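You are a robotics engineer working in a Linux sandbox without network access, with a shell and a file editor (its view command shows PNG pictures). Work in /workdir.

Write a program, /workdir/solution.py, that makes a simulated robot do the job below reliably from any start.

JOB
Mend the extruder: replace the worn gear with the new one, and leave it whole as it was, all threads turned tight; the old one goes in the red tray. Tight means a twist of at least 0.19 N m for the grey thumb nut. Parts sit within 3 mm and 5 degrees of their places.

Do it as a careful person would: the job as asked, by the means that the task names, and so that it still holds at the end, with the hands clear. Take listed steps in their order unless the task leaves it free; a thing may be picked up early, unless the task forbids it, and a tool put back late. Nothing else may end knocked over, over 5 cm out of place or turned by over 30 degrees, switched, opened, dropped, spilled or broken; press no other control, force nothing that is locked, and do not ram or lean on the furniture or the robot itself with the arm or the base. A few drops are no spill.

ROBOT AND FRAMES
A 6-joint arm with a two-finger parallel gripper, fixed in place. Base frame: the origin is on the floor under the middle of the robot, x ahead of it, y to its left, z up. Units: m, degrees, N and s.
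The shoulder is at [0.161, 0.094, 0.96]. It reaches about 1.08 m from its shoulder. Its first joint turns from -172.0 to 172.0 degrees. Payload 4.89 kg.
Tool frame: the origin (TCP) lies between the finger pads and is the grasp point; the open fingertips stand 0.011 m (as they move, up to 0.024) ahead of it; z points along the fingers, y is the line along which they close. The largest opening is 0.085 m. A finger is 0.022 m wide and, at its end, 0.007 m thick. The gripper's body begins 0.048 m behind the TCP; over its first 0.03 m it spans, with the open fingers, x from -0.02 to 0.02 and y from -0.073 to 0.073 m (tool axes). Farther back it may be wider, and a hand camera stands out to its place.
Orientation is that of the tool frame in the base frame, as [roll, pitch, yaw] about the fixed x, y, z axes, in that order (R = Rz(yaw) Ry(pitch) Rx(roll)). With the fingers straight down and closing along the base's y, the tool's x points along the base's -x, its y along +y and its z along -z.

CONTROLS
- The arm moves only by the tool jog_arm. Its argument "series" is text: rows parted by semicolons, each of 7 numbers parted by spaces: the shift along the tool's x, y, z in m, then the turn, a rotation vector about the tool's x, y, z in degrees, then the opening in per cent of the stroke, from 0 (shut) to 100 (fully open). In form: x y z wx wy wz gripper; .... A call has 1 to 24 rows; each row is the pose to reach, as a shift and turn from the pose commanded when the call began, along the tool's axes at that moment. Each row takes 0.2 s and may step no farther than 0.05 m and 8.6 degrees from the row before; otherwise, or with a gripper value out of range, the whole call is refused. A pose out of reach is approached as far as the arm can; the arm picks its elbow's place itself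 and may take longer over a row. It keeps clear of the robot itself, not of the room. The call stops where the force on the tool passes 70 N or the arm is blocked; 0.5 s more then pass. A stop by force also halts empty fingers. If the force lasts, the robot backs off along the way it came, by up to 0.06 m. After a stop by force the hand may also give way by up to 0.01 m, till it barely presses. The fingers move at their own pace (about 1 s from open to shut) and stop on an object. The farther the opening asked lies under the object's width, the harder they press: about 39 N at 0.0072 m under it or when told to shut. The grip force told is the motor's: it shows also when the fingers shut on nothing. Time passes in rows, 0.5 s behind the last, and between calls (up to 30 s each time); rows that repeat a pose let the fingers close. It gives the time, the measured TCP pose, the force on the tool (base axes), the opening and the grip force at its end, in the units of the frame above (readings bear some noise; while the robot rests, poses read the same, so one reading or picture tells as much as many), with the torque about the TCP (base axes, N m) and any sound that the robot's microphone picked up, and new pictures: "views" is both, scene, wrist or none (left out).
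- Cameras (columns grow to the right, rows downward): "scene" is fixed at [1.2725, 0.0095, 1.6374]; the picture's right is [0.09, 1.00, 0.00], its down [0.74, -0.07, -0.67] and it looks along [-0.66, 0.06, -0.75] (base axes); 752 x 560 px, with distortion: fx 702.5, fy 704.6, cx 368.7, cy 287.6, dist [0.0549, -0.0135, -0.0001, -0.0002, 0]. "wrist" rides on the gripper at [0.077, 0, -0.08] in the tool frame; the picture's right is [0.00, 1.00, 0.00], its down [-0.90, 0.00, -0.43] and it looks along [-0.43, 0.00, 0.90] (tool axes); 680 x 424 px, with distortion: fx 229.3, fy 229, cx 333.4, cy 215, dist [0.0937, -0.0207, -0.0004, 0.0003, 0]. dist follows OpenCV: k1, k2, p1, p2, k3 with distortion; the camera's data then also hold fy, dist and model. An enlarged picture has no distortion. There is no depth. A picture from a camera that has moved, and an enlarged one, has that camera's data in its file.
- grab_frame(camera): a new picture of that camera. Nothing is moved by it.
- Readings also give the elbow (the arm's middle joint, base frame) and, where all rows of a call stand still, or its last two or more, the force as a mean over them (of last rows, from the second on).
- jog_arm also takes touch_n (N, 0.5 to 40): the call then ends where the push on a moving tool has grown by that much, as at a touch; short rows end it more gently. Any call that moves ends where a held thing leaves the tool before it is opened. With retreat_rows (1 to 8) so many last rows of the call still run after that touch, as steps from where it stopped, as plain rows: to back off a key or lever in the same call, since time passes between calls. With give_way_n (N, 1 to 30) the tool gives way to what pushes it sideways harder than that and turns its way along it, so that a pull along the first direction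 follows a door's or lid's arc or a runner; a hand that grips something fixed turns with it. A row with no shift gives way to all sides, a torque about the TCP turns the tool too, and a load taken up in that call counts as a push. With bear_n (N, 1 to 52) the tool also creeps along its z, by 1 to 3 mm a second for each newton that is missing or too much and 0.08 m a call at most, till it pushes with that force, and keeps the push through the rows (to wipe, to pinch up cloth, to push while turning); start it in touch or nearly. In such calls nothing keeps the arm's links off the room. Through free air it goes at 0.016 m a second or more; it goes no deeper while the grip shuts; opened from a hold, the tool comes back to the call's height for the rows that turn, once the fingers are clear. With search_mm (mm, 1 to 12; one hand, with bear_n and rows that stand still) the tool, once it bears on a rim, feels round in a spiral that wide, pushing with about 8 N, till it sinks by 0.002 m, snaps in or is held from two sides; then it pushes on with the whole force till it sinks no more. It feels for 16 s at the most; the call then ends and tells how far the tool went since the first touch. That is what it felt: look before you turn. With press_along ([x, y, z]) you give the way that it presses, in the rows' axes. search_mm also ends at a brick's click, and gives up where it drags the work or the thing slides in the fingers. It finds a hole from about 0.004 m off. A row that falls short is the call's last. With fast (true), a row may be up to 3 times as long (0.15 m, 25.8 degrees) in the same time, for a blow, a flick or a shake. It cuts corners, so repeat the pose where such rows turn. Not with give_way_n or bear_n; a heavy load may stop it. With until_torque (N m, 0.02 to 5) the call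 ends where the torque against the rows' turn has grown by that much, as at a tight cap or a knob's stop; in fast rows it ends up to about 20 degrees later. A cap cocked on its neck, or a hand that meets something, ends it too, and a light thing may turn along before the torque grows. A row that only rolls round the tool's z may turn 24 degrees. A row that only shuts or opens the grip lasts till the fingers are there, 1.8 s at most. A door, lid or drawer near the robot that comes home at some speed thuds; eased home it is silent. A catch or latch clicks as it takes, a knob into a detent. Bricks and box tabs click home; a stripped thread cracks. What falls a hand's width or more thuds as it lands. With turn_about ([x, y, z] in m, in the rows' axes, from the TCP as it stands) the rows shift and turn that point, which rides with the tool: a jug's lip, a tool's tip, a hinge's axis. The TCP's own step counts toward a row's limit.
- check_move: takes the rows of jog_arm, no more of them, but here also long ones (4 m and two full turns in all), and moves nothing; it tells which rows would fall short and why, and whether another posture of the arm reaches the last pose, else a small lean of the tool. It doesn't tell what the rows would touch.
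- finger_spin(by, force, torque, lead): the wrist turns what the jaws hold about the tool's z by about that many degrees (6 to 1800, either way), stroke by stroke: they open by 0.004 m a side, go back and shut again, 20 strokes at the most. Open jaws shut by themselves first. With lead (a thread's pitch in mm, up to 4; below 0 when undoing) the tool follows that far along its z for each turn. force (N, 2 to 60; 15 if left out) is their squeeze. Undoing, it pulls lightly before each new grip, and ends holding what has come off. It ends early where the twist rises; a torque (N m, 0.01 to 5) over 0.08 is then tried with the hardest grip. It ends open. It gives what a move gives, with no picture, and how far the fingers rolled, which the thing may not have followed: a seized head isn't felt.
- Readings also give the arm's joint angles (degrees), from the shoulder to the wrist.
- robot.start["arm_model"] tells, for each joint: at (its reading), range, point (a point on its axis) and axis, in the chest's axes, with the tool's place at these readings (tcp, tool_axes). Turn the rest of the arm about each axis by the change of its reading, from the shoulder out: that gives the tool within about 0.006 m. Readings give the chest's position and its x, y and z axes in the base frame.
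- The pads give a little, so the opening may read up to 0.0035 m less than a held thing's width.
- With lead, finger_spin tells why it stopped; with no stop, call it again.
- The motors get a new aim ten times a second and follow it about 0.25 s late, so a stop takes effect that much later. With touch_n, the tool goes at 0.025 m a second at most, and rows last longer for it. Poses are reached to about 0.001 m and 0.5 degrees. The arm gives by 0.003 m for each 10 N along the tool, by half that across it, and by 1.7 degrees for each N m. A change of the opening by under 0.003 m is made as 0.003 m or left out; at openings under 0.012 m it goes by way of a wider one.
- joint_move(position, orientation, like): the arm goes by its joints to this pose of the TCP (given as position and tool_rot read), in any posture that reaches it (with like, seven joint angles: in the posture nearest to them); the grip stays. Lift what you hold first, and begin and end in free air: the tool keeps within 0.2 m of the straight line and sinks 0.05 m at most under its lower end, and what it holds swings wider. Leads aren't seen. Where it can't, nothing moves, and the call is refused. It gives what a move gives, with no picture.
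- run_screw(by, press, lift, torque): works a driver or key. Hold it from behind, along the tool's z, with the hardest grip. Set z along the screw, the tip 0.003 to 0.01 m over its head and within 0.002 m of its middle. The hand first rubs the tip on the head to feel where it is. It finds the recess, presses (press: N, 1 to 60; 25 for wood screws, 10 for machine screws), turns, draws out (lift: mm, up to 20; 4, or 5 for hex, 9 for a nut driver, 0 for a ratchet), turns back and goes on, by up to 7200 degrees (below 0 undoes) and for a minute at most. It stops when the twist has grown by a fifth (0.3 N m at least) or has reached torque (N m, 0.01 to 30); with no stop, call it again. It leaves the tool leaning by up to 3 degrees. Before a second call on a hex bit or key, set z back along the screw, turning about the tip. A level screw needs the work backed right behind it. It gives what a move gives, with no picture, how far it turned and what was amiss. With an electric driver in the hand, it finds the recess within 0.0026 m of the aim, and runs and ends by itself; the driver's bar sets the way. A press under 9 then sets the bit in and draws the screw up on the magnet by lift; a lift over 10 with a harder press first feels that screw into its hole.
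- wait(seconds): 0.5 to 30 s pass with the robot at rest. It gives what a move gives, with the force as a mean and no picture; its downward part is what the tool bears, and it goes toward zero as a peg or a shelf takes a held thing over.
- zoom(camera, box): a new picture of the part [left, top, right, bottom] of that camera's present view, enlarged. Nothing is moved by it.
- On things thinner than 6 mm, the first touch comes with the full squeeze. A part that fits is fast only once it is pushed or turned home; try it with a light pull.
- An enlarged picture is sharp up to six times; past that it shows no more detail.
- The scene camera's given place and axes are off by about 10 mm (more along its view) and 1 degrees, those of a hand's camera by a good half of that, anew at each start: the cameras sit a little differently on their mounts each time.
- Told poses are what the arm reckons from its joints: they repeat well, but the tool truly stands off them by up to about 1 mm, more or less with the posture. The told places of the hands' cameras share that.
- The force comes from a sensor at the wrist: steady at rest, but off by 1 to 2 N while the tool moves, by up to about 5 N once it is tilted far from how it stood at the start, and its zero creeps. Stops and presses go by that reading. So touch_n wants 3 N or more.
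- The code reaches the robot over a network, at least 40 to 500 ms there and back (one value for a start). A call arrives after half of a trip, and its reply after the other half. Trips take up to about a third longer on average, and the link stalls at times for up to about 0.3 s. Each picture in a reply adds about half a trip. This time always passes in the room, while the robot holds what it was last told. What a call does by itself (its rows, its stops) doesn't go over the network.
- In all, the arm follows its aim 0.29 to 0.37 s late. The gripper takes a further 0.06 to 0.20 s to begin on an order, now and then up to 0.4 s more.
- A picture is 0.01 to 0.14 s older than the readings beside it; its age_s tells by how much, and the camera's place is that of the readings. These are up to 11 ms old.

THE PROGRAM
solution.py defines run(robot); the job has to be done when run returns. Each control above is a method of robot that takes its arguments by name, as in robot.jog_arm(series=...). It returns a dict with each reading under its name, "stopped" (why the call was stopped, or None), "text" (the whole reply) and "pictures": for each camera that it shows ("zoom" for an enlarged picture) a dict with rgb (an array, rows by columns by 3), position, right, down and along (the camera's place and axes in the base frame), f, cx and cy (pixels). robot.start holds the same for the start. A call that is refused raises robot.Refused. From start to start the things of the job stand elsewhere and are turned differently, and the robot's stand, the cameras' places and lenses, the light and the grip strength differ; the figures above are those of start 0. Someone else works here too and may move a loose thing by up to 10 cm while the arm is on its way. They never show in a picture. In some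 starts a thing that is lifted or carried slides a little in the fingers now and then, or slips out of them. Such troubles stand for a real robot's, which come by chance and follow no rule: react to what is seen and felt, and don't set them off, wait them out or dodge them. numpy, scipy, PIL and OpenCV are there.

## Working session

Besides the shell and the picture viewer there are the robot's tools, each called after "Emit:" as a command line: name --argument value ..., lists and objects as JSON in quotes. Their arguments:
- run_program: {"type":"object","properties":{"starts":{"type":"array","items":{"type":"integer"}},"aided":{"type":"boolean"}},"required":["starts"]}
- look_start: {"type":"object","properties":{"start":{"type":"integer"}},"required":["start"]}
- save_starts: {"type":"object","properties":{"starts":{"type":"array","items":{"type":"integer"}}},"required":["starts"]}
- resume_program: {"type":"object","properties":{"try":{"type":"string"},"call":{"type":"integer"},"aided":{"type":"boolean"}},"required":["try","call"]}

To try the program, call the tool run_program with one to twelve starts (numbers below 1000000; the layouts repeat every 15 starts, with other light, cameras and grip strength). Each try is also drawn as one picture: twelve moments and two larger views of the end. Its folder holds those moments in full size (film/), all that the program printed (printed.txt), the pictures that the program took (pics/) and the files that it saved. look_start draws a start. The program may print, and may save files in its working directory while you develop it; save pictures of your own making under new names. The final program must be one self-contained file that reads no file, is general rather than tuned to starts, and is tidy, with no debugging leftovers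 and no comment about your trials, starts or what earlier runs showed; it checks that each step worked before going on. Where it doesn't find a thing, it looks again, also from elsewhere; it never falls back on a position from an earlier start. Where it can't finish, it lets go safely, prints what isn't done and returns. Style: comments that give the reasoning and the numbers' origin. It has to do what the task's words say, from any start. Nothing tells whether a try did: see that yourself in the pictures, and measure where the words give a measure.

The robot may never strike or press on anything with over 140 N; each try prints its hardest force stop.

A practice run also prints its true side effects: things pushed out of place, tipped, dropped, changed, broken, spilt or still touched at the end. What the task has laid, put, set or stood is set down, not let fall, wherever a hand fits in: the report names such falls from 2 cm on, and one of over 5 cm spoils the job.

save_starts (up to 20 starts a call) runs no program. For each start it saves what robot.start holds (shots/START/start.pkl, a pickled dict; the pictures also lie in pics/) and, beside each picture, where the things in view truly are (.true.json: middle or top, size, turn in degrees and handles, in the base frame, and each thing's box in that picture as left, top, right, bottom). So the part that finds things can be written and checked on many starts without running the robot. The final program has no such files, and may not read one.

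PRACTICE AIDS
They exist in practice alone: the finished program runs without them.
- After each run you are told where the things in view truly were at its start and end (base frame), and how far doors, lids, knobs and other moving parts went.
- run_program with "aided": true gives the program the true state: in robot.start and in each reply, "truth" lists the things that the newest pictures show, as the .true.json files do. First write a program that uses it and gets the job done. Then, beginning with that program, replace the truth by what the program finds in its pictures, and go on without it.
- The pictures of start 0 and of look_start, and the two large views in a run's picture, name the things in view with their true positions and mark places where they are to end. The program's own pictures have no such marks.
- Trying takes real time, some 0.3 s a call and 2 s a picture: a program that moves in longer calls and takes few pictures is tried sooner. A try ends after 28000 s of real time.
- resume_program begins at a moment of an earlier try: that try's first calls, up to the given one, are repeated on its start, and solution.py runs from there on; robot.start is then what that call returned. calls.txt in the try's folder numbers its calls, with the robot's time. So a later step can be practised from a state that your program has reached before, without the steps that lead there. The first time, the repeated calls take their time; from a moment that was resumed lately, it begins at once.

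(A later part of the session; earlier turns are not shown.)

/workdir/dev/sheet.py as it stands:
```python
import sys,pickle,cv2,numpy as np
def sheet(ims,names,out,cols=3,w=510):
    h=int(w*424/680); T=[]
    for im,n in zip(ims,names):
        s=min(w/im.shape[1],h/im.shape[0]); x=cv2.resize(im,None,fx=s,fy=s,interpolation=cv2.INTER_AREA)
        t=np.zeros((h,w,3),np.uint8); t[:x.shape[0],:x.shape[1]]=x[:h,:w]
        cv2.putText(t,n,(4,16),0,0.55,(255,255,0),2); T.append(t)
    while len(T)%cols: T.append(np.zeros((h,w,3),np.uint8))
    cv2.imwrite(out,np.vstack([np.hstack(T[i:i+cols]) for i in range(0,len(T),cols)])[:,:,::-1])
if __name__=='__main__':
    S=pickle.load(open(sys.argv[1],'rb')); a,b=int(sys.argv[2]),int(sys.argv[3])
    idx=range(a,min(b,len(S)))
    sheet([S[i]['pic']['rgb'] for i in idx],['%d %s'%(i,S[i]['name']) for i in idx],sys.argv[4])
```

```bash
cd /workdir && sed -n 860,1300p dev/main.py
```

```text
                return False
            scatter = self.adjust(rays)
        if len(rays) < 10 or scatter > 0.0006:
            return False
        # No picture tells the camera's height over the fingertips: feel the bridge's top with them.
        arm.opening = 0
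        spot = world(self.extruder, [0.025, 0, self.nuts[0].seat + fingertip(0)])
        self.hover(spot, self.work_yaw() + 90)
        arm.move(spot + 0.02 * UP, arm.yaw, 0)
        if not arm.feel(spot[2] - 0.02, 3, step=0.0015):
            return False
        self.adjust(rays, felt=arm.point[2] - fingertip(0) - self.nuts[0].seat)
        return True

    def adjust(self, rays, felt=None):
        """Least squares over all rays, in units of their 0.25 mm scatter. Gives the rms miss."""
        def misses(x):
            result = []
            for tcp, told_axes, nut, ray in rays:
                eye, axes = self.camera.placed(tcp, told_axes, x[:6])
                top, ray = world(x[6:], [nut.along, 0, nut.seat + NUT.face]), axes @ ray
                result += list((eye + ray * (top[2] - eye[2]) / ray[2] - top)[:2] / 0.00025)
            return result

        def residuals(x):   # the mount's priors are its stated errors
            priors = np.r_[x[:3] / 0.006, x[3:6] / np.radians(0.7), (x[9] - self.extruder[3]) / 10]
            height = (x[8] - BENCH_GUESS) / 0.02 if felt is None else (x[8] - felt) / 0.0001
            return np.r_[misses(x), priors, height]

        x = least_squares(residuals, np.r_[self.camera.error, self.extruder], x_scale='jac').x
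        self.camera.error, self.extruder, self.bench = x[:6], x[6:], x[8]
        return 0.00025 * np.sqrt(np.mean(np.square(misses(x))))

    # ---- taking hold

    def note_grasp(self, pose):
        arm = self.arm
        self.grasp = np.r_[(pose[:3] - arm.point) @ arm.rotation, wrap(pose[3] - arm.measured_yaw())]

    def held_pose(self):
        arm = self.arm
        return np.r_[arm.point + arm.rotation @ self.grasp[:3], arm.measured_yaw() + self.grasp[3]]

    def tcp_for(self, pose, yaw):
        """Where the TCP has to be for the held part to stand at a pose."""
        return pose[:3] - tool_axes(yaw, self.level) @ self.grasp[:3]

    def has_hold(self):
        return self.arm.width > self.held.width - 0.006   # the pads give by up to 0.0035

    def check_hold(self):
        if not self.has_hold():
            raise Mishap('it slipped out of the fingers')

    def binds(self, rise, force=8, step=0.003):
        """Lift the held part by feel and tell whether it is held back. One stop may be just a push easing."""
        height = self.arm.aim[2] + rise
        caught = all(self.arm.feel(height, force, step) for _ in range(2))
        self.check_hold()
        return caught

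    def has_slid(self):
        """One picture can't tell a slide down from a slide along, so a part that moved has to be taken anew."""
        self.check_hold()
        expected = self.held_pose()
        seen = self.close_look(self.held, expected, 0.004)
        if seen is None or apart(seen, expected) > 0.001:
            return True
        self.note_grasp(seen)
        return False

    def outwards(self, pose):
        """The yaw that points from the line between the extruder's studs to a pose."""
        along = np.clip(local(self.extruder, pose[:3])[0], -STUD, STUD)
        return direction(world(self.extruder, [along, 0, 0]), pose)

    def way_out(self, part):
        """The yaws along which a part that lies awkwardly may be dragged."""
        if part.pose[2] > self.bench + 0.03:   # on the deck; any other way would take the extruder along
            return [self.outwards(part.pose)]
        if apart(part.pose, self.tray) < 0.05:   # leaning on the tray's rim
            return [direction(part.pose, self.tray)]
        return range(0, 360, 30)

    def drag(self, part, ways):
        """Shift a part by 0.04, with the shut fingertips pressing lightly on it.

        Of the yaws in ways it takes the one that keeps farthest from other things and the bench's
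        edge. The hand leans by 20, so only one edge of the tips touches; if the extruder is in its
        way, it leans away from that.
        """
        arm, lean = self.arm, 20
        self.look_at(part.pose)
        clutter = Clutter(self.camera.whole(), part.pose[:3], 0.2, self.brink, part.covers)
        spine = world(part.pose, part.spine)
        shift = max((0.04 * spin(way)[:, 0] for way in ways),
                    key=lambda step: sum(min(clutter.gap(spine + share * step), 0.05) for share in (0.4, 0.7, 1)))
        yaw = arm.heading(part.pose)
        if self.room(part.pose[:3] + 0.02 * UP, yaw, lean) < 0.012:
            span = 150 if arm.overreach(part.pose[:3] + TRAVEL * UP) < -0.12 else 45   # leaning inwards costs reach
            yaw += np.clip(wrap(self.outwards(part.pose) + 180 - yaw), -span, span)
        point = part.pose[:3] - tool_axes(yaw, lean) @ [0.011, 0, fingertip(0)]
        arm.opening = 0
        self.hover(point, yaw, lean=lean)
        if arm.feel(point[2] + 0.001, 4, step=0.005):
            arm.line(arm.aim + shift, yaw, arm.lean, 0.004, bear_n=6)
            arm.anchor()
            part.pose = part.pose + np.r_[shift, 0]

    def close_on(self, part, yaw, lean=0.0, along=0.0):
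        """From just over the part, feel down round it and shut the jaws."""
        arm = self.arm
        # A leaning finger's corner hangs lower than its middle.
        point = world(part.pose, [along, 0, part.hold + 0.011 * np.sin(np.radians(lean))])
        arm.settle(point + (part.top - part.tips + 0.004) * UP, yaw, lean)
        if arm.feel(point[2], 4, step=0.004) and arm.point[2] > point[2] + 0.002:
            raise Mishap('the fingers met something')
        arm.grip(0)
        if abs(arm.width - part.width + 0.001) > 0.0025:
            raise Mishap('the jaws did not close on it')
        self.level = lean

    def take(self, part):
        """Have the part in the hand, clear of the extruder."""
        if self.held is part:
            return
        self.arm.opening = part.opening
        (self.take_off if part.seated else self.pick_up)(part)
        if part.pose[2] > self.bench + 0.005 and self.binds(self.bench + part.pin + 0.008 - self.held_pose()[2]):
            self.let_go()
            raise Mishap('it binds')
        part.seated = False
        self.rise()

    def take_off(self, part):
        """Grip a part that sits on its pin."""
        self.hover(self.seat_of(part), self.work_yaw())
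        self.sight_extruder()
        seat = self.seat_of(part)
        if part.pose is None or part.pose[2] < seat[2] + 0.004:
            part.pose = seat
        part.pose = np.r_[seat[:2], part.pose[2], seat[3]]   # one that fell back may have stuck higher up
        yaw = self.work_yaw() - 90 * part.shape.oblong
        self.hover(seat, yaw)
        if part.shape is NUT:   # the wrist has to turn about the thread's own axis
            self.arm.move(np.r_[seat[:2], self.bench + 0.14], yaw, 0)
            seen = self.close_look(part, part.pose, 0.006)
            if seen is None:
                raise Mishap('it is not on its stud')
            part.pose = seen
        self.close_on(part, yaw)
        self.held = part
        self.note_grasp(part.pose)
        self.grasp[1] = 0   # once free, it hangs midway between the jaws
        if part.shape is NUT:
            self.unscrew(part)

    def pick_up(self, part):
        """Grip a part that lies loose."""
        arm = self.arm
        try:
            part.pose, view = self.locate(part.name, part.shape, part.pose, self.twins(part))
        except GiveUp:
            if part.shape is not NUT:
                raise
            part.pose, _ = self.locate(part.name, NUT_ON_RIM, part.pose, self.twins(part))
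            self.drag(part, [part.pose[3], part.pose[3] + 180])   # along its axis, which tips it over
            raise Mishap('it stood on its rim')
        clutter = Clutter(view, part.pose[:3] + part.top / 2 * UP, 0.08, self.brink, part.covers)
        yaw, along = self.best_grip(part, part.pose, clutter)
        cramped = self.room(world(part.pose, [along, 0, part.hold]), yaw) < 0.002 and part.pose[2] < self.bench + 0.03
        if cramped or len(self.tried) > 1:
            self.tried = []
            self.drag(part, self.way_out(part))
            raise Mishap('it lay where the fingers do not fit')
        over = world(part.pose, [along, 0, part.hold + part.top - part.tips + 0.015])
        lean = arm.lean_for(over, yaw)
        self.tried.append(np.r_[over, yaw])
        self.hover(over, yaw, lean=lean)
        if not arm.line(over, yaw, lean, 0.02, touch_n=6):
            raise Mishap('the hand met something')
        seen = self.close_look(part, part.pose, 0.008)
        if seen is None:
            raise Mishap('it is not where it was')
        part.pose = seen
        self.close_on(part, yaw + part.shape.oblong * wrap(seen[3] - yaw, 180), lean, along)
        seen = self.close_look(part, seen, 0.004)   # it still stands, so its height is known
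        if seen is None:
            raise Mishap('it is not square between the jaws')
        self.held, self.tried = part, []
        self.note_grasp(seen)

    # ---- threads

    def regrip(self, nut, sense):
        """Open, swing the wrist back to the start of a stroke in the given sense, and shut again."""
        arm = self.arm
        arm.grip(nut.opening)
        arm.roll(arm.roll_room(-sense))
        arm.grip(0)
        self.check_hold()

    def on_thread(self):
        """A light, slow pull tells whether the held nut is on its thread."""
        return self.binds(0.007, force=3, step=0.001)

    def unscrew(self, nut):
        arm = self.arm
        turns = (nut.pose[2] - self.seat_of(nut)[2]) / PITCH   # how far it is undone
        if turns > 4:   # a nut that fell onto its stud sits jammed till it is turned in a little
            self.regrip(nut, -1)
            turns += arm.roll(arm.roll_room(-1), PITCH) / 360
        for _ in range(14):   # twice the strokes that six turns take
            turns += arm.roll(arm.roll_room(1), PITCH) / 360
            if turns > 5 and not self.on_thread():
                return
            self.regrip(nut, 1)
        raise Mishap('it does not come off its thread')

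    def screw_on(self, nut):
        """Start the nut that stands on its stud, run it down and tighten it."""
        arm = self.arm
        arm.roll(arm.roll_room(-1), bear_n=4)
        if self.held_pose()[2] < self.seat_of(nut)[2] + 0.003:   # no thread has held it up
            nut.flipped = True   # it looks alike from both sides, but threads from one
            raise Mishap('it lies upside down')
        if not self.on_thread():
            raise Mishap('the thread did not catch')
        nut.seated = True
        for _ in range(5):   # these leave about a turn; a fast stroke would overshoot the seat
            self.regrip(nut, -1)
            arm.roll(arm.roll_room(-1), PITCH, until_torque=0.15)
        self.tighten(nut)

    def tighten(self, nut):
        """Turn slowly till the nut meets the bridge, then step by step till it is tight."""
        arm = self.arm
        arm.grip(nut.opening)
        zero = arm.twist
        self.regrip(nut, -1)
        met, tight_readings = False, 0
        for _ in range(50):
            if arm.roll_room(-1) > -10:
                self.regrip(nut, -1)
            if not met:
                arm.roll(arm.roll_room(-1), PITCH, step=6, until_torque=0.1)
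                met = bool(arm.stopped)
                continue
            # The twist grows by 0.011 N m a degree. It dips while the jaws slip from one of the
            # nut's lobes to the next, and it may jump as they catch, so one reading isn't trusted.
            arm.roll(-np.clip((TIGHT - abs(arm.twist - zero)) / 0.011, 3, 6), PITCH, step=3)
            self.check_hold()
            tight_readings += arm.twist - zero > TIGHT
            if tight_readings == 2:
                return
        raise GiveUp(f'the {nut.name} does not get tight')

    # ---- putting down

    def let_go(self):
        part = self.held
        part.pose, self.held = self.held_pose(), None
        self.arm.grip(part.opening)
        self.rise()

    def set_down(self, pose):
        """Lower the held part, with the tool at the pose's yaw, till the surface takes it, and let go."""
        part, arm, yaw = self.held, self.arm, pose[3]
        point = self.tcp_for(pose, yaw)
        lean = max(self.level, arm.lean_for(point + 0.03 * UP, yaw))
        self.hover(point, yaw, lean=lean)
        arm.move(point + 0.03 * UP, yaw, lean)
        met = arm.feel(point[2] + 0.008, 3, step=0.005) or arm.feel(point[2] - 0.025, 3)
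        self.check_hold()
        if not met:
            raise Mishap('nothing was there to take it')
        early = arm.point[2] - point[2]
        if early > 0.005:   # if it only hangs lower than thought, the next try touches at the same height
            self.grasp[2] += min(early, 0.012)
            raise Mishap('it met something too early')
        self.let_go()
        part.pose[2] = pose[2]

    def turn_over(self, part):
        """Lay the held part down the other way up: take it anew leaning one way, and let go leaning the other.

        By its centre of mass, a gear falls over from a turn of 104 on. A nut drops onto its rim from
        62 on, and a drag tips it the rest of the way. Both times the wrist lies towards the robot.
        """
        arm = self.arm
        self.set_down(self.free_spot(part))
        heading = arm.heading(part.pose)
        # The part is taken a little beyond its middle, and let go so that it falls back onto its place.
        grips = zip((heading - 165, heading), (-48, 27) if part.shape is NUT else (-63, 50),
                    np.array([0.15, 1]) * part.radius, (0, part.opening))
        for yaw, lean, ahead, opening in grips:
            lowest = [np.copysign(0.011, lean), 0, fingertip(part.width)]   # corner of the fingertips
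            point = world(np.r_[part.pose[:3], heading], [ahead, 0, 0.0015]) - tool_axes(yaw, lean) @ lowest
            self.hover(point, yaw)
            arm.move(np.r_[point[:2], self.bench + 0.07], yaw, lean)
            arm.feel(point[2], 3)
            arm.grip(opening)
        self.rise()
        if part.shape is NUT:
            part.pose, _ = self.locate(part.name, NUT_ON_RIM, part.pose, self.twins(part))
            self.drag(part, [heading + 180])

    def park(self, part):
        """Take a part off and lay it on the bench."""
        spot = self.free_spot(part)
        self.take(part)
        self.set_down(spot)

    def discard(self, part):
        """Take the worn gear off and lay it in the tray, whose floor is 0.004 thick."""
        self.tray, _ = self.locate('red tray', TRAY, self.tray)
        floor = self.tray + [0, 0, 0.004, 0]
        if part.flipped and apart(part.pose, floor) < 0.02:   # it has fallen in, and the fingers don't fit round it
            return
        self.take(part)
        self.set_down(np.r_[floor[:3], self.best_grip(part, floor)[0]])
        self.tray, view = self.locate('red tray', TRAY, self.tray)
        pose, score = view.search(part.shape, part.pose, 0.03)
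        if score < 0.4 or apart(pose, self.tray) > 0.025:
            raise Mishap('it does not lie in the tray')

    def fit(self, part):
        """Take a part from the bench and put it over its pin, down on its seat."""
        self.take(part)
        if part.flipped:
            self.turn_over(part)
            raise Mishap('it had to be turned over')
        yaw = wrap(self.extruder[3] - self.grasp[3]) if part.shape.oblong else self.work_yaw()
        self.hover(self.tcp_for(self.seat_of(part), yaw), yaw, lean=self.level)
        if self.has_slid():
            self.set_down(self.free_spot(part))
            raise Mishap('it has slid in the fingers')
        self.sight_extruder()
        seat = self.seat_of(part)
        if part.shape.oblong:
            yaw += wrap(seat[3] - self.grasp[3] - yaw)
        if not self.thread_on(part, self.tcp_for(seat, yaw), yaw):
            self.set_down(self.free_spot(part))   # standing on the bench levels it again
            raise Mishap('it does not go over its pin')
        if part.shape is NUT:   # its twist is proof enough
            self.screw_on(part)
            self.let_go()
            return
        part.seated = True
        self.let_go()
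        if self.camera.zoom(seat, part.top, part.shape.span + 0.01).search(part.shape, seat, 0.004)[1] < 0.4:
            raise Mishap('it did not stay on its seat')

    def thread_on(self, part, home, yaw):
        """Lower the held part over its pin till the TCP is at home. Tells whether it got there."""
        arm = self.arm
        over = (part.pin - part.seat + 0.004) * UP
        # A nut sinks to 0.0065 over its seat, where the thread begins; on the stud's tip it is 0.008.
        slack = 0.0072 if part.shape is NUT else 0.0025
        self.hover(home, yaw, lean=self.level)
        # Twice at the measured place, then round it, as far out as a bore finds its pin.
        for shift in [np.zeros(3)] * 2 + [spin(a) @ [0.0009, 0, 0] for a in (0, 180, 60, 240, 120, 300)]:
            arm.settle(home + shift + over, yaw, self.level)
            met = arm.feel(home[2] - 0.004, 5)
            self.check_hold()
            if part is self.new:
                self.mesh(home[2])
            if arm.point[2] - home[2] < slack:
                return met or arm.point[2] > home[2] - 0.0025
            if self.binds(home[2] + over[2] - arm.aim[2]):   # then it is on the pin after all
                return True
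            if self.has_slid():
                break
        return False

    def mesh(self, home):
        """A gear that stands on the pinion's teeth, 0.011 high, is turned by quarter teeth till it drops."""
        arm = self.arm
        for _ in range(9):
            if not 0.0025 < arm.point[2] - home < 0.014:
                return
            yaw = arm.yaw + 3
            arm.move(np.r_[self.tcp_for(self.held_pose(), yaw)[:2], home + 0.0135], yaw, self.level)
            arm.feel(home - 0.004, 5)
            self.check_hold()

    # ---- the whole job

    def clear_hand(self):
        """After a mishap: keep a free part that is still held, else open, and rise."""
        arm, part = self.arm, self.held
        arm.grip(arm.opening)   # gives empty jaws the time to shut
        if part is None or part.seated or not self.has_hold():
            self.held = None
            arm.grip(min(max(arm.width + 0.006, 0.036), 0.085))
        self.rise()

    def carry_out(self, step, part):
        """Do one step; after a mishap, see where the part is and try again."""
        for attempt in range(12):
            try:
                if attempt > 0:
                    self.clear_hand()
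                    if self.held is None and part.pose is not None:
                        self.hunt(part)
                step(part)
                return
            except Mishap as mishap:
                print(f'{part.name}: {mishap}')
        raise GiveUp(f'the {part.name} keeps going wrong')

    def mend(self):
        self.survey()
        while self.steps:
            self.carry_out(*self.steps[0])
            self.steps.pop(0)

    def stand_clear(self):
        """Lay down whatever is still held, and draw the hand up and back."""
        arm = self.arm
        self.clear_hand()
        if self.held is not None:
            try:
                self.set_down(self.free_spot(self.held))
            except (Mishap, GiveUp):   # then on whatever lies below
                arm.feel(self.bench, 3, step=0.005)
                self.let_go()
        self.look_at(arm.aim - 0.12 * spin(arm.heading(arm.aim))[:, 0], height=0.28)


def run(robot):
    job = Job(robot)
    for stage in (job.mend, job.stand_clear):
        try:
            stage()
        except (GiveUp, Mishap, robot.Refused) as trouble:
            print(f'Stopped: {trouble}.')
    if job.steps:
        print('Not done: ' + ', '.join(f'{step.__name__} the {part.name}' for step, part in job.steps) + '.')
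    else:
        print('The new gear is in, both nuts are tight and the worn gear lies in the tray.')
```

```bash
cd /workdir && cat dev/wrap.py dev/x_drop.py dev/x_resume.py dev/mkresume.py dev/x_flip.py; ls
```

```text
# ======== development wrapper (not part of the program) ========
import functools, pickle, traceback
_run = run
np.set_printoptions(precision=4, suppress=True, linewidth=200)
_OPT = dict()
_LOG = []
_TR = []
_print = print
def print(*a, **k):
    _TR.append('** ' + ' '.join(str(x) for x in a)); _print('#%d' % _STATE['n'], *a, **k)
_STATE = dict(n=0, depth=0, clock=0.0, job=None)
def _s(v):
    if isinstance(v, np.ndarray): return '[' + ' '.join('%.4f' % x for x in v.ravel()[:8]) + ']'
    if isinstance(v, float): return '%.4f' % v
    if isinstance(v, Part): return v.name
    if isinstance(v, Shape): return [k for k, s in globals().items() if s is v][0]
    if isinstance(v, (tuple, list)): return '(' + ','.join(_s(x) for x in v[:6]) + ')' if len(v) < 7 else '(..%d)' % len(v)
    if callable(v): return getattr(v, '__name__', 'fn')
    if isinstance(v, (View, Clutter)): return 'view'
    return str(v)[:60]
def _trace(cls, name, enter=True):
    f = getattr(cls, name)
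    @functools.wraps(f)
    def g(self, *a, **k):
        pad = ' ' * _STATE['depth']
        if enter: _TR.append('%s> %s %s  [#%d t=%.0f]' % (pad, name, ' '.join(_s(x) for x in a), _STATE['n'], _STATE['clock']))
        _STATE['depth'] += 1
        try: r = f(self, *a, **k)
        finally: _STATE['depth'] -= 1
        extra = ''
        if cls is View:
            extra = ' q=%s' % (getattr(self, 'quality', ''),) if name == 'trace' else ''
            _LOG.append(dict(call=getattr(self, 'call', 0), fn=name, shape=_s(a[0]), args=a[1:], eye=self.eye, axes=self.axes, out=r))
            extra += ' pic#%s' % getattr(self, 'call', 0)
        if name == 'hunt': extra = ' pose=%s seated=%s' % (_s(a[0].pose), a[0].seated)
        if name == 'adjust': extra = ' err=%s ext=%s' % (_s(self.camera.error * [1e3, 1e3, 1e3, 57.3, 57.3, 57.3]), _s(self.extruder))
        if name == 'settle': extra = ' miss=%s' % _s((self.point - a[0]) * 1000)
        if name in ('feel', 'roll'): extra = ' p=%s tw=%.2f w=%.4f j6=%.0f %s' % (_s(self.point), self.twist, self.width, self.joints[6], (self.stopped or '')[:50])
        if r is not None or extra: _TR.append('%s< %s %s -> %s%s' % (pad, name, '' if enter else ' '.join(_s(x) for x in a), _s(r), extra))
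        return r
    setattr(cls, name, g)
for _n in [n for n in vars(Job) if not n.startswith('_') and n not in ('rise', 'hover', 'work_yaw', 'seat_of', 'room', 'within_reach', 'sightings', 'check_hold', 'held_pose', 'tcp_for', 'best_grip', 'adjust', 'regrip', 'look_at', 'twins', 'note_grasp', 'has_hold', 'mend') and callable(getattr(Job, n))]:
    _trace(Job, _n)
_trace(Job, 'adjust', False)
for _n in ('search', 'trace'): _trace(View, _n, False)
_trace(Job, 'best_grip', False)
_brink = View.brink
def _brink2(self, c, t):
    r = _brink(self, c, t); _TR.append('** brink %s' % (None if r is None else 'd=%.3f yaw=%.0f' % (apart(r, c), r[3]))); return r
View.brink = _brink2
for _n in ('settle', 'feel', 'roll'): _trace(Arm, _n, False)
_vinit = View.__init__
def _vi(self, picture, *a, **k):
    _vinit(self, picture, *a, **k); self.call = picture.get('_call', 0)
View.__init__ = _vi
class _Proxy:
    def __init__(s, robot): s._r = robot; s.start = robot.start; s.Refused = robot.Refused; s.calls = []
    def __getattr__(s, name):
        f = getattr(s._r, name)
        def g(**k):
            r = f(**k); _STATE['n'] += 1; _STATE['clock'] = r.get('clock', _STATE['clock'])
            for p in r.get('pictures', {}).values(): p['_call'] = _STATE['n']
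            s.calls.append(dict(n=_STATE['n'], name=name, args=k, reply={a: b for a, b in r.items() if a != 'pictures'}))
            odd = [l for l in r['text'].split('\n') if not l.startswith(('clock', 'position', 'tool_rot', 'wrist_force', 'torque', 'gripper_width', 'grasp_force', 'joint', 'elbow', 'chest', 'mean force')) and 'changed by as much' not in l and not l.startswith('stops so far')]
            if odd and name not in ('zoom', 'grab_frame'): _TR.append('   !! #%d %s' % (_STATE['n'], ' | '.join(odd)[:300]))
            return r
        return g
def _breakaway(job):
    # development check: undo each nut slowly and note the twist
    arm = job.arm
    for nut in job.nuts:
        arm.opening = nut.opening; job.hover(job.seat_of(nut), job.work_yaw()); job.sight_extruder(); nut.pose = job.seat_of(nut)
        job.hover(nut.pose, job.work_yaw()); job.close_on(nut, job.work_yaw()); arm.grip(nut.opening)
        for i in range(6):
            z = arm.twist; arm.grip(0)
            if arm.width < 0.0257 - 0.0000 or i == 5: break
            arm.grip(nut.opening); arm.roll(7)
        tw = []
        for i in range(14): arm.roll(3, PITCH, step=3); tw.append(z - arm.twist)
        print('breakaway', nut.name, ' '.join('%.2f' % t for t in tw)); arm.grip(nut.opening); job.rise()
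_mend = Job.mend
def _mend2(self):
    _mend(self)
    if _OPT.get('breakaway'): _breakaway(self)
Job.mend = _mend2
def run(robot):
    p = _Proxy(robot)
    try: _run(p)
    except Exception: print(traceback.format_exc())
    finally:
        print('END t=%.0f calls=%d' % (_STATE['clock'], _STATE['n']))
        open('trace.txt', 'w').write('\n'.join(_TR) + '\n')
        pickle.dump(dict(calls=p.calls, vision=_LOG), open('log.pkl', 'wb'))
import random
_D = dict(left={}, rng=None)
def _truth(job, part, what):
    for cam in ('wrist', 'scene'):
        t = job.robot.grab_frame(camera=cam)['truth']
        key = part.name.split()[-1] if part.shape is not NEW_GEAR and part.shape is not WORN_GEAR else part.name
        f = [(x['centre'], x.get('tilt'), x['yaw']) for x in t if key in x['name']]
        if f: print(what, part.name, cam, f); return
    print(what, part.name, 'unseen')
_take = Job.take
def _take2(self, part):
    fresh = self.held is not part
    _take(self, part)
    if _D['rng'] is None: _D['rng'] = random.Random(int(self.camera.error[0] * 1e9))
    rng = _D['rng']; step = self.steps[0][0].__name__; key = (step, part.name)
    if fresh and _D['left'].setdefault(key, 1) > 0 and rng.random() < _OPT.get('pdrop', 0.5):
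        _D['left'][key] -= 1
        goal = self.seat_of(part) if step == 'fit' else self.tray if step == 'discard' else _D['spot']
        f = float(np.clip(rng.uniform(-0.2, 1.2), 0, 1))
        here = self.arm.aim.copy(); p = here[:2] + f * (goal[:2] - here[:2])
        self.hover(p, self.arm.yaw, lean=self.level)
        self.robot.jog_arm(series='0 0 0 0 0 0 %.1f' % ((part.width + 0.006) / 0.085 * 100))
        self.arm.grip(0)
        print('DROP', step, part.name, 'f=%.2f' % f, p.round(3))
        _truth(self, part, '  fell')
        self.check_hold()
Job.take = _take2
_fs = Job.free_spot
def _fs2(self, part):
    _D['spot'] = _fs(self, part); return _D['spot']
Job.free_spot = _fs2

def _survey(self):
    self.camera.error = np.array([-0.0032271, -0.0018974, 0.0046609, -0.00480977312390925, 0.004090750436300175, -0.0027399650959860386]); self.extruder = np.array([0.8203, -0.1004, 0.8005, -90.0328]); self.bench = self.extruder[2]
    self.brink = np.r_[self.extruder[:3] - [0.17, 0, 0], 180]
    poses = {'NEW_GEAR': [0.7789, -0.2855, 0.8005, 0.0], 'TRAY': [0.7891, -0.3801, 0.8005, -90.0], 'first thumb nut': [0.7202, -0.1585, 0.8005, -13.5048], 'second thumb nut': [0.7206, -0.0984, 0.8005, -8.4838], 'bridge': [0.6965, -0.2722, 0.8005, -90.0813], 'ball bearing': [0.7198, -0.0386, 0.8005, -3.3534], 'worn gear': [0.795, -0.4003, 0.8045, 1.4177], 'new gear': [0.7803, -0.2907, 0.8005, 0.0]}
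    self.tray, self.new.pose = np.array(poses['TRAY']), np.array(poses['NEW_GEAR'])
    for step, part in self.steps[:5]: part.seated = step.__name__ == 'fit'
    for _, part in self.steps:
        if part.name in poses: part.pose = np.array(poses[part.name])
    self.steps = self.steps[5:6]; part = self.steps[0][1]; part.seated = False
    if part.pose is None: part.pose = self.seat_of(part)
    self.arm.opening = 0; self.clear_hand(); self.hunt(part)
Job.survey = _survey
_run1 = run
def run(robot):
    robot.start['pictures'] = robot.grab_frame(camera='wrist')['pictures']
    _run1(robot)
"""python3 dev/mkresume.py RUN CALL -> dev/x_resume.py restores the job's state at that call"""
import sys,re
import numpy as np
run,call=sys.argv[1],int(sys.argv[2]); nsteps=int(sys.argv[3]) if len(sys.argv)>3 else 1
T=open(f'runs/{run}/trace.txt').read().split('\n')
vec=lambda s:[float(v) for v in s.split()]
n=0;step=-1;poses={};name=None
for l in T:
    m=re.search(r'\[#(\d+) ',l)
    if m and int(m.group(1))>call: break
    if m and int(m.group(1))==call and 'clear_hand' in l: break
    m=re.search(r'err=\[(.*?)\]',l)
    if m: err=np.array(vec(m.group(1)))/[1e3,1e3,1e3,57.3,57.3,57.3]
    m=re.search(r'trace DECK \[(.*?)\] .* -> \[(.*?)\]',l)
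    if m: ext=vec(m.group(2))
    m=re.search(r'> carry_out (\w+) (.*?)  ',l)
    if m: step+=1; name=m.group(2)
    m=re.search(r'> set_down \[(.*?)\]',l) or re.search(r'> close_look [a-z ]* \[(.*?)\]',l)
    if m and name and (vec(m.group(1))[2]<0.82 or name not in poses): poses[name]=vec(m.group(1))
    m=re.search(r'search (NEW_GEAR|TRAY) .* 0.5000 -> \(\[(.*?)\]',l)
    if m: poses[m.group(1)]=vec(m.group(2))
open('dev/x_resume.py','w').write(f'''
def _survey(self):
    self.camera.error = np.array({err.tolist()}); self.extruder = np.array({ext}); self.bench = self.extruder[2]
    self.brink = np.r_[self.extruder[:3] - [0.17, 0, 0], 180]
    poses = {poses}
    self.tray, self.new.pose = np.array(poses['TRAY']), np.array(poses['NEW_GEAR'])
    for step, part in self.steps[:{step}]: part.seated = step.__name__ == 'fit'
    for _, part in self.steps:
        if part.name in poses: part.pose = np.array(poses[part.name])
    self.steps = self.steps[{step}:{step+nsteps}]; part = self.steps[0][1]; part.seated = False
    if part.pose is None: part.pose = self.seat_of(part)
    self.arm.opening = 0; self.clear_hand(); self.hunt(part)
Job.survey = _survey
_run1 = run
def run(robot):
    robot.start['pictures'] = robot.grab_frame(camera='wrist')['pictures']
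    _run1(robot)
''')
print(step,name,ext,poses.get(name))

_F = set()
_fit = Job.fit
def fit(self, part):
    if part in (self.new, self.nuts[0]) and part.name not in _F:
        _F.add(part.name)
        if part is self.new: part.width, part.tips = BY_TEETH
        part.flipped = True
        self.take(part); self.turn_over(part)
        t = self.robot.grab_frame(camera='wrist')['truth']
        print('FLIPPED', part.name, [(x['centre'], x.get('tilt')) for x in t if part.name.split()[-1] in x['name'] and apart(x['centre'], part.pose) < 0.05])
        raise Mishap('(harness)')
    _fit(self, part)
Job.fit = fit
__pycache__
dev
pics
runs
shots
solution.py
start0
```

```bash
cd /workdir && ls runs | tail -12; cat dev/ov.py; for r in 041_start366 041_start367; do echo == $r; cat runs/$r/printed.txt | cut -c1-220 | tail -8; done; awk '/DROP fit ball|DROP park ball/{f=1} f' runs/041_start366/trace.txt | cut -c1-170 | head -50
```

```text
040_start339
040_start340
040_start341
040_start343
041_start360
041_start361
041_start362
041_start363
041_start364
041_start365
041_start366
041_start367
"""overlay of traces:  python3 dev/ov.py run pic# pic# ... """
import sys,pickle,json,glob
sys.path.insert(0,'dev')
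from main import *
import main
from sheet import sheet
def load(run,n):
    calls=[c['n'] for c in pickle.load(open(f'runs/{run}/log.pkl','rb'))['calls'] if c['name'] in('zoom','grab_frame')]
    fs=sorted(glob.glob(f'runs/{run}/pics/*.png'),key=lambda x:int(x.split('/')[-1].split('_')[0]))[2:]
    f=fs[calls.index(n)]
    p=json.load(open(f[:-4]+'.json')); p['rgb']=cv2.imread(f)[:,:,::-1].copy(); return p
def view(run,n,log=None):
    log=log or pickle.load(open(f'runs/{run}/log.pkl','rb')); e=[e for e in log['vision'] if e['call']==n]
    return (View(load(run,n),e[0]['eye'],e[0]['axes']) if e else View(load(run,n))),e
if __name__=='__main__':
    ims=[];names=[];run=None
    for a in sys.argv[1:]:
        if 'start' in a: run=a; log=pickle.load(open(f'runs/{run}/log.pkl','rb')); continue
        a=str(min((c['n'] for c in log['calls'] if c['name'] in('zoom','grab_frame')),key=lambda n:abs(n-int(a))))
        v,es=view(run,int(a),log); im=v.picture['rgb'].copy()
        for e in es:
            if e['fn']!='trace': continue
            sh=getattr(main,e['shape']); pose=e['out'] if e['out'] is not None else e['args'][0]
            pts,n=sh.outline(local(pose,v.eye))
            for u in project(v.picture,v.eye,v.axes,world(pose,pts)): cv2.circle(im,tuple(int(round(x)) for x in u),1,(255,0,255) if e['out'] is None else (0,255,255),-1)
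        ims.append(im); names.append(run[-7:]+' #'+a)
    sheet(ims,names,'pics/a.png',cols=3 if len(ims)>4 else 2,w=510 if len(ims)>4 else 680)
== 041_start366
#285   fell new gear wrist [([0.765, -0.158, 0.811], 0, -127.0)]
#285 new gear: it slipped out of the fingers
#336 DROP fit ball bearing f=0.00 [0.722 0.051]
#337   fell ball bearing wrist [([0.721, 0.057, 0.811], 90, -172.0)]
#337 ball bearing: it slipped out of the fingers
#371 Stopped: the ball bearing is nowhere to be seen.
#374 Not done: fit the ball bearing, fit the bridge, fit the second thumb nut, fit the first thumb nut.
#374 END t=646 calls=374
== 041_start367
#158 DROP park bridge f=0.41 [0.822 0.094]
#159   fell bridge wrist [([0.794, 0.091, 0.814], 90, -88.0)]
#159 bridge: it slipped out of the fingers
#258 Stopped: the bridge is nowhere to be seen.
#261 Not done: park the bridge, park the ball bearing, discard the worn gear, fit the new gear, fit the ball bearing, fit the bridge, fit the second thumb nut, fit the first thumb nut.
#261 END t=491 calls=261
** DROP fit ball bearing f=0.00 [0.722 0.051]
**   fell ball bearing wrist [([0.721, 0.057, 0.811], 90, -172.0)]
** ball bearing: it slipped out of the fingers
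 > clear_hand   [#337 t=590]
 > hunt ball bearing  [#339 t=593]
  > triangulate ball bearing [0.7216 0.0506 0.9599]  [#339 t=593]
   < search BEARING [0.7216 0.0506 0.7999 0.0000] 0.0800 () -> ([0.7214 0.0617 0.7999 0.0000],0.0142) pic#341
   < search BEARING [0.7214 0.0617 0.7999 0.0000] 0.0070 -> ([0.7216 0.0566 0.7999 0.0000],0.0959) pic#343
   < search BEARING [0.7216 0.0506 0.8119 0.0000] 0.0800 () -> ([0.7192 0.0587 0.8119 0.0000],0.0126) pic#341
   < search BEARING [0.7192 0.0587 0.8119 0.0000] 0.0070 -> ([0.7201 0.0540 0.8119 0.0000],0.0928) pic#343
   < search BEARING [0.7216 0.0506 0.8239 0.0000] 0.0800 () -> ([0.7162 0.0666 0.8239 0.0000],0.0126) pic#341
   < search BEARING [0.7162 0.0666 0.8239 0.0000] 0.0070 -> ([0.7189 0.0660 0.8239 0.0000],0.0000) pic#343
   < search BEARING [0.7216 0.0506 0.8359 0.0000] 0.0800 () -> ([0.7139 0.0692 0.8359 0.0000],0.0094) pic#341
   < search BEARING [0.7139 0.0692 0.8359 0.0000] 0.0070 -> ([0.6949 0.0502 0.8359 0.0000],0.0000) pic#343
   < search BEARING [0.7216 0.0506 0.8479 0.0000] 0.0800 () -> ([0.7121 0.0629 0.8479 0.0000],0.0094) pic#341
   < search BEARING [0.7121 0.0629 0.8479 0.0000] 0.0070 -> ([0.6931 0.0439 0.8479 0.0000],0.0000) pic#343
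   < search BEARING [0.7216 0.0506 0.8599 0.0000] 0.0800 () -> ([0.7094 0.0644 0.8599 0.0000],0.0063) pic#341
   < search BEARING [0.7094 0.0644 0.8599 0.0000] 0.0070 -> ([0.6904 0.0454 0.8599 0.0000],0.0000) pic#343
   < search BEARING [0.7216 0.0506 0.8719 0.0000] 0.0800 () -> ([0.7068 0.0662 0.8719 0.0000],0.0094) pic#341
   < search BEARING [0.7068 0.0662 0.8719 0.0000] 0.0070 -> ([0.6878 0.0472 0.8719 0.0000],0.0000) pic#343
   < search BEARING [0.7216 0.0506 0.8839 0.0000] 0.0800 () -> ([0.7038 0.0786 0.8839 0.0000],0.0063) pic#341
   < search BEARING [0.7038 0.0786 0.8839 0.0000] 0.0070 -> ([0.6848 0.0596 0.8839 0.0000],0.0000) pic#343
   < search BEARING [0.7216 0.0506 0.8959 0.0000] 0.0800 () -> ([0.7012 0.0809 0.8959 0.0000],0.0063) pic#341
   < search BEARING [0.7012 0.0809 0.8959 0.0000] 0.0070 -> ([0.6822 0.0619 0.8959 0.0000],0.0000) pic#343
   < search BEARING [0.7216 0.0506 0.9079 0.0000] 0.0800 () -> ([0.6989 0.0831 0.9079 0.0000],0.0047) pic#341
   < search BEARING [0.6989 0.0831 0.9079 0.0000] 0.0070 -> ([0.6799 0.0641 0.9079 0.0000],0.0000) pic#343
  > triangulate ball bearing [0.8208 0.0005 0.7999 -90.3134]  [#343 t=600]
   < search BEARING [0.8208 0.0005 0.7999 0.0000] 0.0800 () -> ([0.7288 -0.0915 0.7999 0.0000],0.0000) pic#345
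   < search BEARING [0.7288 -0.0915 0.7999 0.0000] 0.0070 -> ([0.7098 -0.1105 0.7999 0.0000],0.0000) pic#347
   < search BEARING [0.8208 0.0005 0.8119 0.0000] 0.0800 () -> ([0.7288 -0.0915 0.8119 0.0000],0.0000) pic#345
   < search BEARING [0.7288 -0.0915 0.8119 0.0000] 0.0070 -> ([0.7098 -0.1105 0.8119 0.0000],0.0000) pic#347
   < search BEARING [0.8208 0.0005 0.8239 0.0000] 0.0800 () -> ([0.7288 -0.0915 0.8239 0.0000],0.0000) pic#345
   < search BEARING [0.7288 -0.0915 0.8239 0.0000] 0.0070 -> ([0.7098 -0.1105 0.8239 0.0000],0.0000) pic#347
   < search BEARING [0.8208 0.0005 0.8359 0.0000] 0.0800 () -> ([0.7288 -0.0915 0.8359 0.0000],0.0000) pic#345
   < search BEARING [0.7288 -0.0915 0.8359 0.0000] 0.0070 -> ([0.7098 -0.1105 0.8359 0.0000],0.0000) pic#347
   < search BEARING [0.8208 0.0005 0.8479 0.0000] 0.0800 () -> ([0.7288 -0.0915 0.8479 0.0000],0.0000) pic#345
   < search BEARING [0.7288 -0.0915 0.8479 0.0000] 0.0070 -> ([0.7098 -0.1105 0.8479 0.0000],0.0000) pic#347
   < search BEARING [0.8208 0.0005 0.8599 0.0000] 0.0800 () -> ([0.7288 -0.0915 0.8599 0.0000],0.0000) pic#345
   < search BEARING [0.7288 -0.0915 0.8599 0.0000] 0.0070 -> ([0.7098 -0.1105 0.8599 0.0000],0.0000) pic#347
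   < search BEARING [0.8208 0.0005 0.8719 0.0000] 0.0800 () -> ([0.7288 -0.0915 0.8719 0.0000],0.0000) pic#345
   < search BEARING [0.7288 -0.0915 0.8719 0.0000] 0.0070 -> ([0.7098 -0.1105 0.8719 0.0000],0.0000) pic#347
   < search BEARING [0.8208 0.0005 0.8839 0.0000] 0.0800 () -> ([0.7288 -0.0915 0.8839 0.0000],0.0000) pic#345
   < search BEARING [0.7288 -0.0915 0.8839 0.0000] 0.0070 -> ([0.7098 -0.1105 0.8839 0.0000],0.0000) pic#347
   < search BEARING [0.8208 0.0005 0.8959 0.0000] 0.0800 () -> ([0.7288 -0.0915 0.8959 0.0000],0.0000) pic#345
   < search BEARING [0.7288 -0.0915 0.8959 0.0000] 0.0070 -> ([0.7098 -0.1105 0.8959 0.0000],0.0000) pic#347
   < search BEARING [0.8208 0.0005 0.9079 0.0000] 0.0800 () -> ([0.7288 -0.0915 0.9079 0.0000],0.0000) pic#345
   < search BEARING [0.7288 -0.0915 0.9079 0.0000] 0.0070 -> ([0.7098 -0.1105 0.9079 0.0000],0.0000) pic#347
 < hunt  -> None pose=[0.7216 0.0506 0.7999 0.0000] seated=False
 > fit ball bearing  [#347 t=608]
  > take ball bearing  [#347 t=608]
```

```bash
cd /workdir && grep -n "pic#" runs/041_start366/trace.txt | sed -n '/pic#349/,$p' | cut -c1-150 | head -14; python3 dev/ov.py 041_start366 341 343 349 351 041_start367 163 165 && cp pics/a.png pics/b.png; awk '/DROP park bridge/{f=1} f' runs/041_start367/trace.txt | grep -v "search BRIDGE.*0.0070\|search BRIDGE.*0.0800" | cut -c1-170 | head -40
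```

```text
526:     < search BEARING [0.7216 0.0506 0.7999 0.0000] 0.0500 () -> ([0.6596 -0.0114 0.7999 0.0000],0.0000) pic#349
527:     < search BEARING [0.7216 0.0506 0.7999 0.0000] 0.0500 () -> ([0.7222 0.0516 0.7999 0.0000],0.1431) pic#351
528:     < search BEARING [0.7216 0.0506 0.7999 0.0000] 0.1200 () -> ([0.7223 0.1605 0.7999 0.0000],0.0000) pic#353
529:     < search BEARING [0.7216 0.0506 0.7999 0.0000] 0.2500 () -> ([0.7258 0.0601 0.7999 0.0000],0.1022) pic#354
530:     < search BEARING [0.7216 -0.1094 0.7999 0.0000] 0.1200 () -> ([0.7902 -0.1341 0.7999 0.0000],0.0000) pic#356
531:     < search BEARING [0.7216 0.2106 0.7999 0.0000] 0.1200 () -> ([0.7954 0.2492 0.7999 0.0000],0.0393) pic#358
532:     < search BEARING [0.5616 0.0506 0.7999 0.0000] 0.1200 () -> ([0.4296 -0.0814 0.7999 0.0000],0.0000) pic#360
533:     < search BEARING [0.8816 0.0506 0.7999 0.0000] 0.1200 () -> ([0.8144 0.1489 0.7999 0.0000],0.0000) pic#362
534:     < search BEARING [0.5616 -0.1094 0.7999 0.0000] 0.1200 () -> ([0.4296 -0.2414 0.7999 0.0000],0.0000) pic#364
535:     < search BEARING [0.5616 0.2106 0.7999 0.0000] 0.1200 () -> ([0.4296 0.0786 0.7999 0.0000],0.0000) pic#367
536:     < search BEARING [0.8816 -0.1094 0.7999 0.0000] 0.1200 () -> ([0.8021 -0.1341 0.7999 0.0000],0.0000) pic#369
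537:     < search BEARING [0.8816 0.2106 0.7999 0.0000] 0.1200 () -> ([0.8242 0.2406 0.7999 0.0000],0.0739) pic#371
** DROP park bridge f=0.41 [0.822 0.094]
**   fell bridge wrist [([0.794, 0.091, 0.814], 90, -88.0)]
** bridge: it slipped out of the fingers
 > clear_hand   [#159 t=309]
 > hunt bridge  [#161 t=312]
  > triangulate bridge [0.8218 0.0940 0.9613]  [#161 t=312]
  > triangulate bridge [0.8707 0.0485 0.8883 -90.0654]  [#165 t=318]
 < hunt  -> None pose=[0.8707 0.0485 0.8013 0.0000] seated=False
 > park bridge  [#169 t=329]
  > free_spot bridge  [#169 t=329]
   < best_grip bridge [0.7467 0.1645 0.8013 -90.0654] view -> (89.9346,0)
  < free_spot  -> [0.7467 0.1645 0.8013 89.9346]
  > take bridge  [#171 t=335]
   > pick_up bridge  [#171 t=335]
    > locate bridge BRIDGE [0.8707 0.0485 0.8013 0.0000] ()  [#171 t=335]
     < search BRIDGE [0.8707 0.0485 0.8013 0.0000] 0.0500 () -> ([0.8260 0.0437 0.8013 -5.0000],0.1042) pic#173
     < search BRIDGE [0.8707 0.0485 0.8013 0.0000] 0.0500 () -> ([0.8260 0.0543 0.8013 5.0000],0.1001) pic#175
     < search BRIDGE [0.8707 0.0485 0.8013 0.0000] 0.4000 () -> ([1.2118 0.1904 0.8013 80.0000],0.3308) pic#177
     < search BRIDGE [1.2118 0.1904 0.8013 80.0000] 0.0500 () -> ([1.2017 0.1457 0.8013 -90.0000],0.2435) pic#179
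     < search BRIDGE [1.2118 0.1904 0.8013 80.0000] 0.0500 () -> ([1.2176 0.1962 0.8013 65.0000],0.1756) pic#181
     < search BRIDGE [0.8707 0.0485 0.8013 0.0000] 0.4000 ([1.2118 0.1904 0.8013 80.0000]) -> ([1.1932 0.1824 0.8013 -60.0000],0.2859) pic#177
     < search BRIDGE [1.1932 0.1824 0.8013 -60.0000] 0.0500 () -> ([1.2017 0.1404 0.8013 -90.0000],0.2609) pic#183
     < search BRIDGE [1.1932 0.1824 0.8013 -60.0000] 0.0500 () -> ([1.1884 0.1484 0.8013 30.0000],0.1874) pic#185
     < search BRIDGE [0.8707 0.0485 0.8013 0.0000] 0.5000 ([1.2118 0.1904 0.8013 80.0000],[1.1932 0.1824 0.8013 -60.0000]) -> ([0.6178 0.3188 0.8013 80.0000],0.6586) pic#
     < search BRIDGE [0.6178 0.3188 0.8013 80.0000] 0.0500 () -> ([0.4828 0.1838 0.8013 -90.0000],0.0000) pic#188
     < search BRIDGE [0.6178 0.3188 0.8013 80.0000] 0.0500 () -> ([0.4828 0.1838 0.8013 -90.0000],0.0000) pic#190
     < search BRIDGE [0.8707 0.0485 0.8013 0.0000] 0.5000 ([1.2118 0.1904 0.8013 80.0000],[1.1932 0.1824 0.8013 -60.0000],[0.6178 0.3188 0.8013 80.0000]) -> ([0.6921 0.35
     < search BRIDGE [0.6921 0.3587 0.8013 -30.0000] 0.0500 () -> ([0.7351 0.3592 0.8013 -5.0000],0.0000) pic#192
     < search BRIDGE [0.6921 0.3587 0.8013 -30.0000] 0.0500 () -> ([0.7351 0.3512 0.8013 35.0000],0.0000) pic#194
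     < search BRIDGE [0.8707 -0.1115 0.8013 0.0000] 0.4000 ([1.2118 0.1904 0.8013 80.0000],[1.1932 0.1824 0.8013 -60.0000],[0.6178 0.3188 0.8013 80.0000],[0.6921 0.3587 0
     < search BRIDGE [1.0710 -0.4238 0.8013 30.0000] 0.0500 () -> ([1.0875 -0.4233 0.8013 10.0000],0.6288) pic#198
     < trace BRIDGE [1.0875 -0.4233 0.8013 10.0000] 0.0095 -> None q=(4, -0.0, 0.01) pic#198
     < search BRIDGE [1.0710 -0.4238 0.8013 30.0000] 0.0500 () -> ([1.0609 -0.4340 0.8013 35.0000],0.6897) pic#200
     < trace BRIDGE [1.0609 -0.4340 0.8013 35.0000] 0.0095 -> None q=(6, 0.0, 0.03) pic#200
     < search BRIDGE [0.8707 -0.1115 0.8013 0.0000] 0.4000 ([1.2118 0.1904 0.8013 80.0000],[1.1932 0.1824 0.8013 -60.0000],[0.6178 0.3188 0.8013 80.0000],[0.6921 0.3587 0
     < search BRIDGE [1.0923 -0.4185 0.8013 10.0000] 0.0500 () -> ([1.0875 -0.4233 0.8013 10.0000],0.6543) pic#202
     < trace BRIDGE [1.0875 -0.4233 0.8013 10.0000] 0.0095 -> None q=(5, -0.0, 0.0) pic#202
     < search BRIDGE [1.0923 -0.4185 0.8013 10.0000] 0.0500 () -> ([1.0635 -0.4340 0.8013 35.0000],0.6733) pic#204
     < trace BRIDGE [1.0635 -0.4340 0.8013 35.0000] 0.0095 -> None q=(7, 0.0, 0.04) pic#204
     < search BRIDGE [0.8707 0.2085 0.8013 0.0000] 0.4000 ([1.2118 0.1904 0.8013 80.0000],[1.1932 0.1824 0.8013 -60.0000],[0.6178 0.3188 0.8013 80.0000],[0.6921 0.3587 0.
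```

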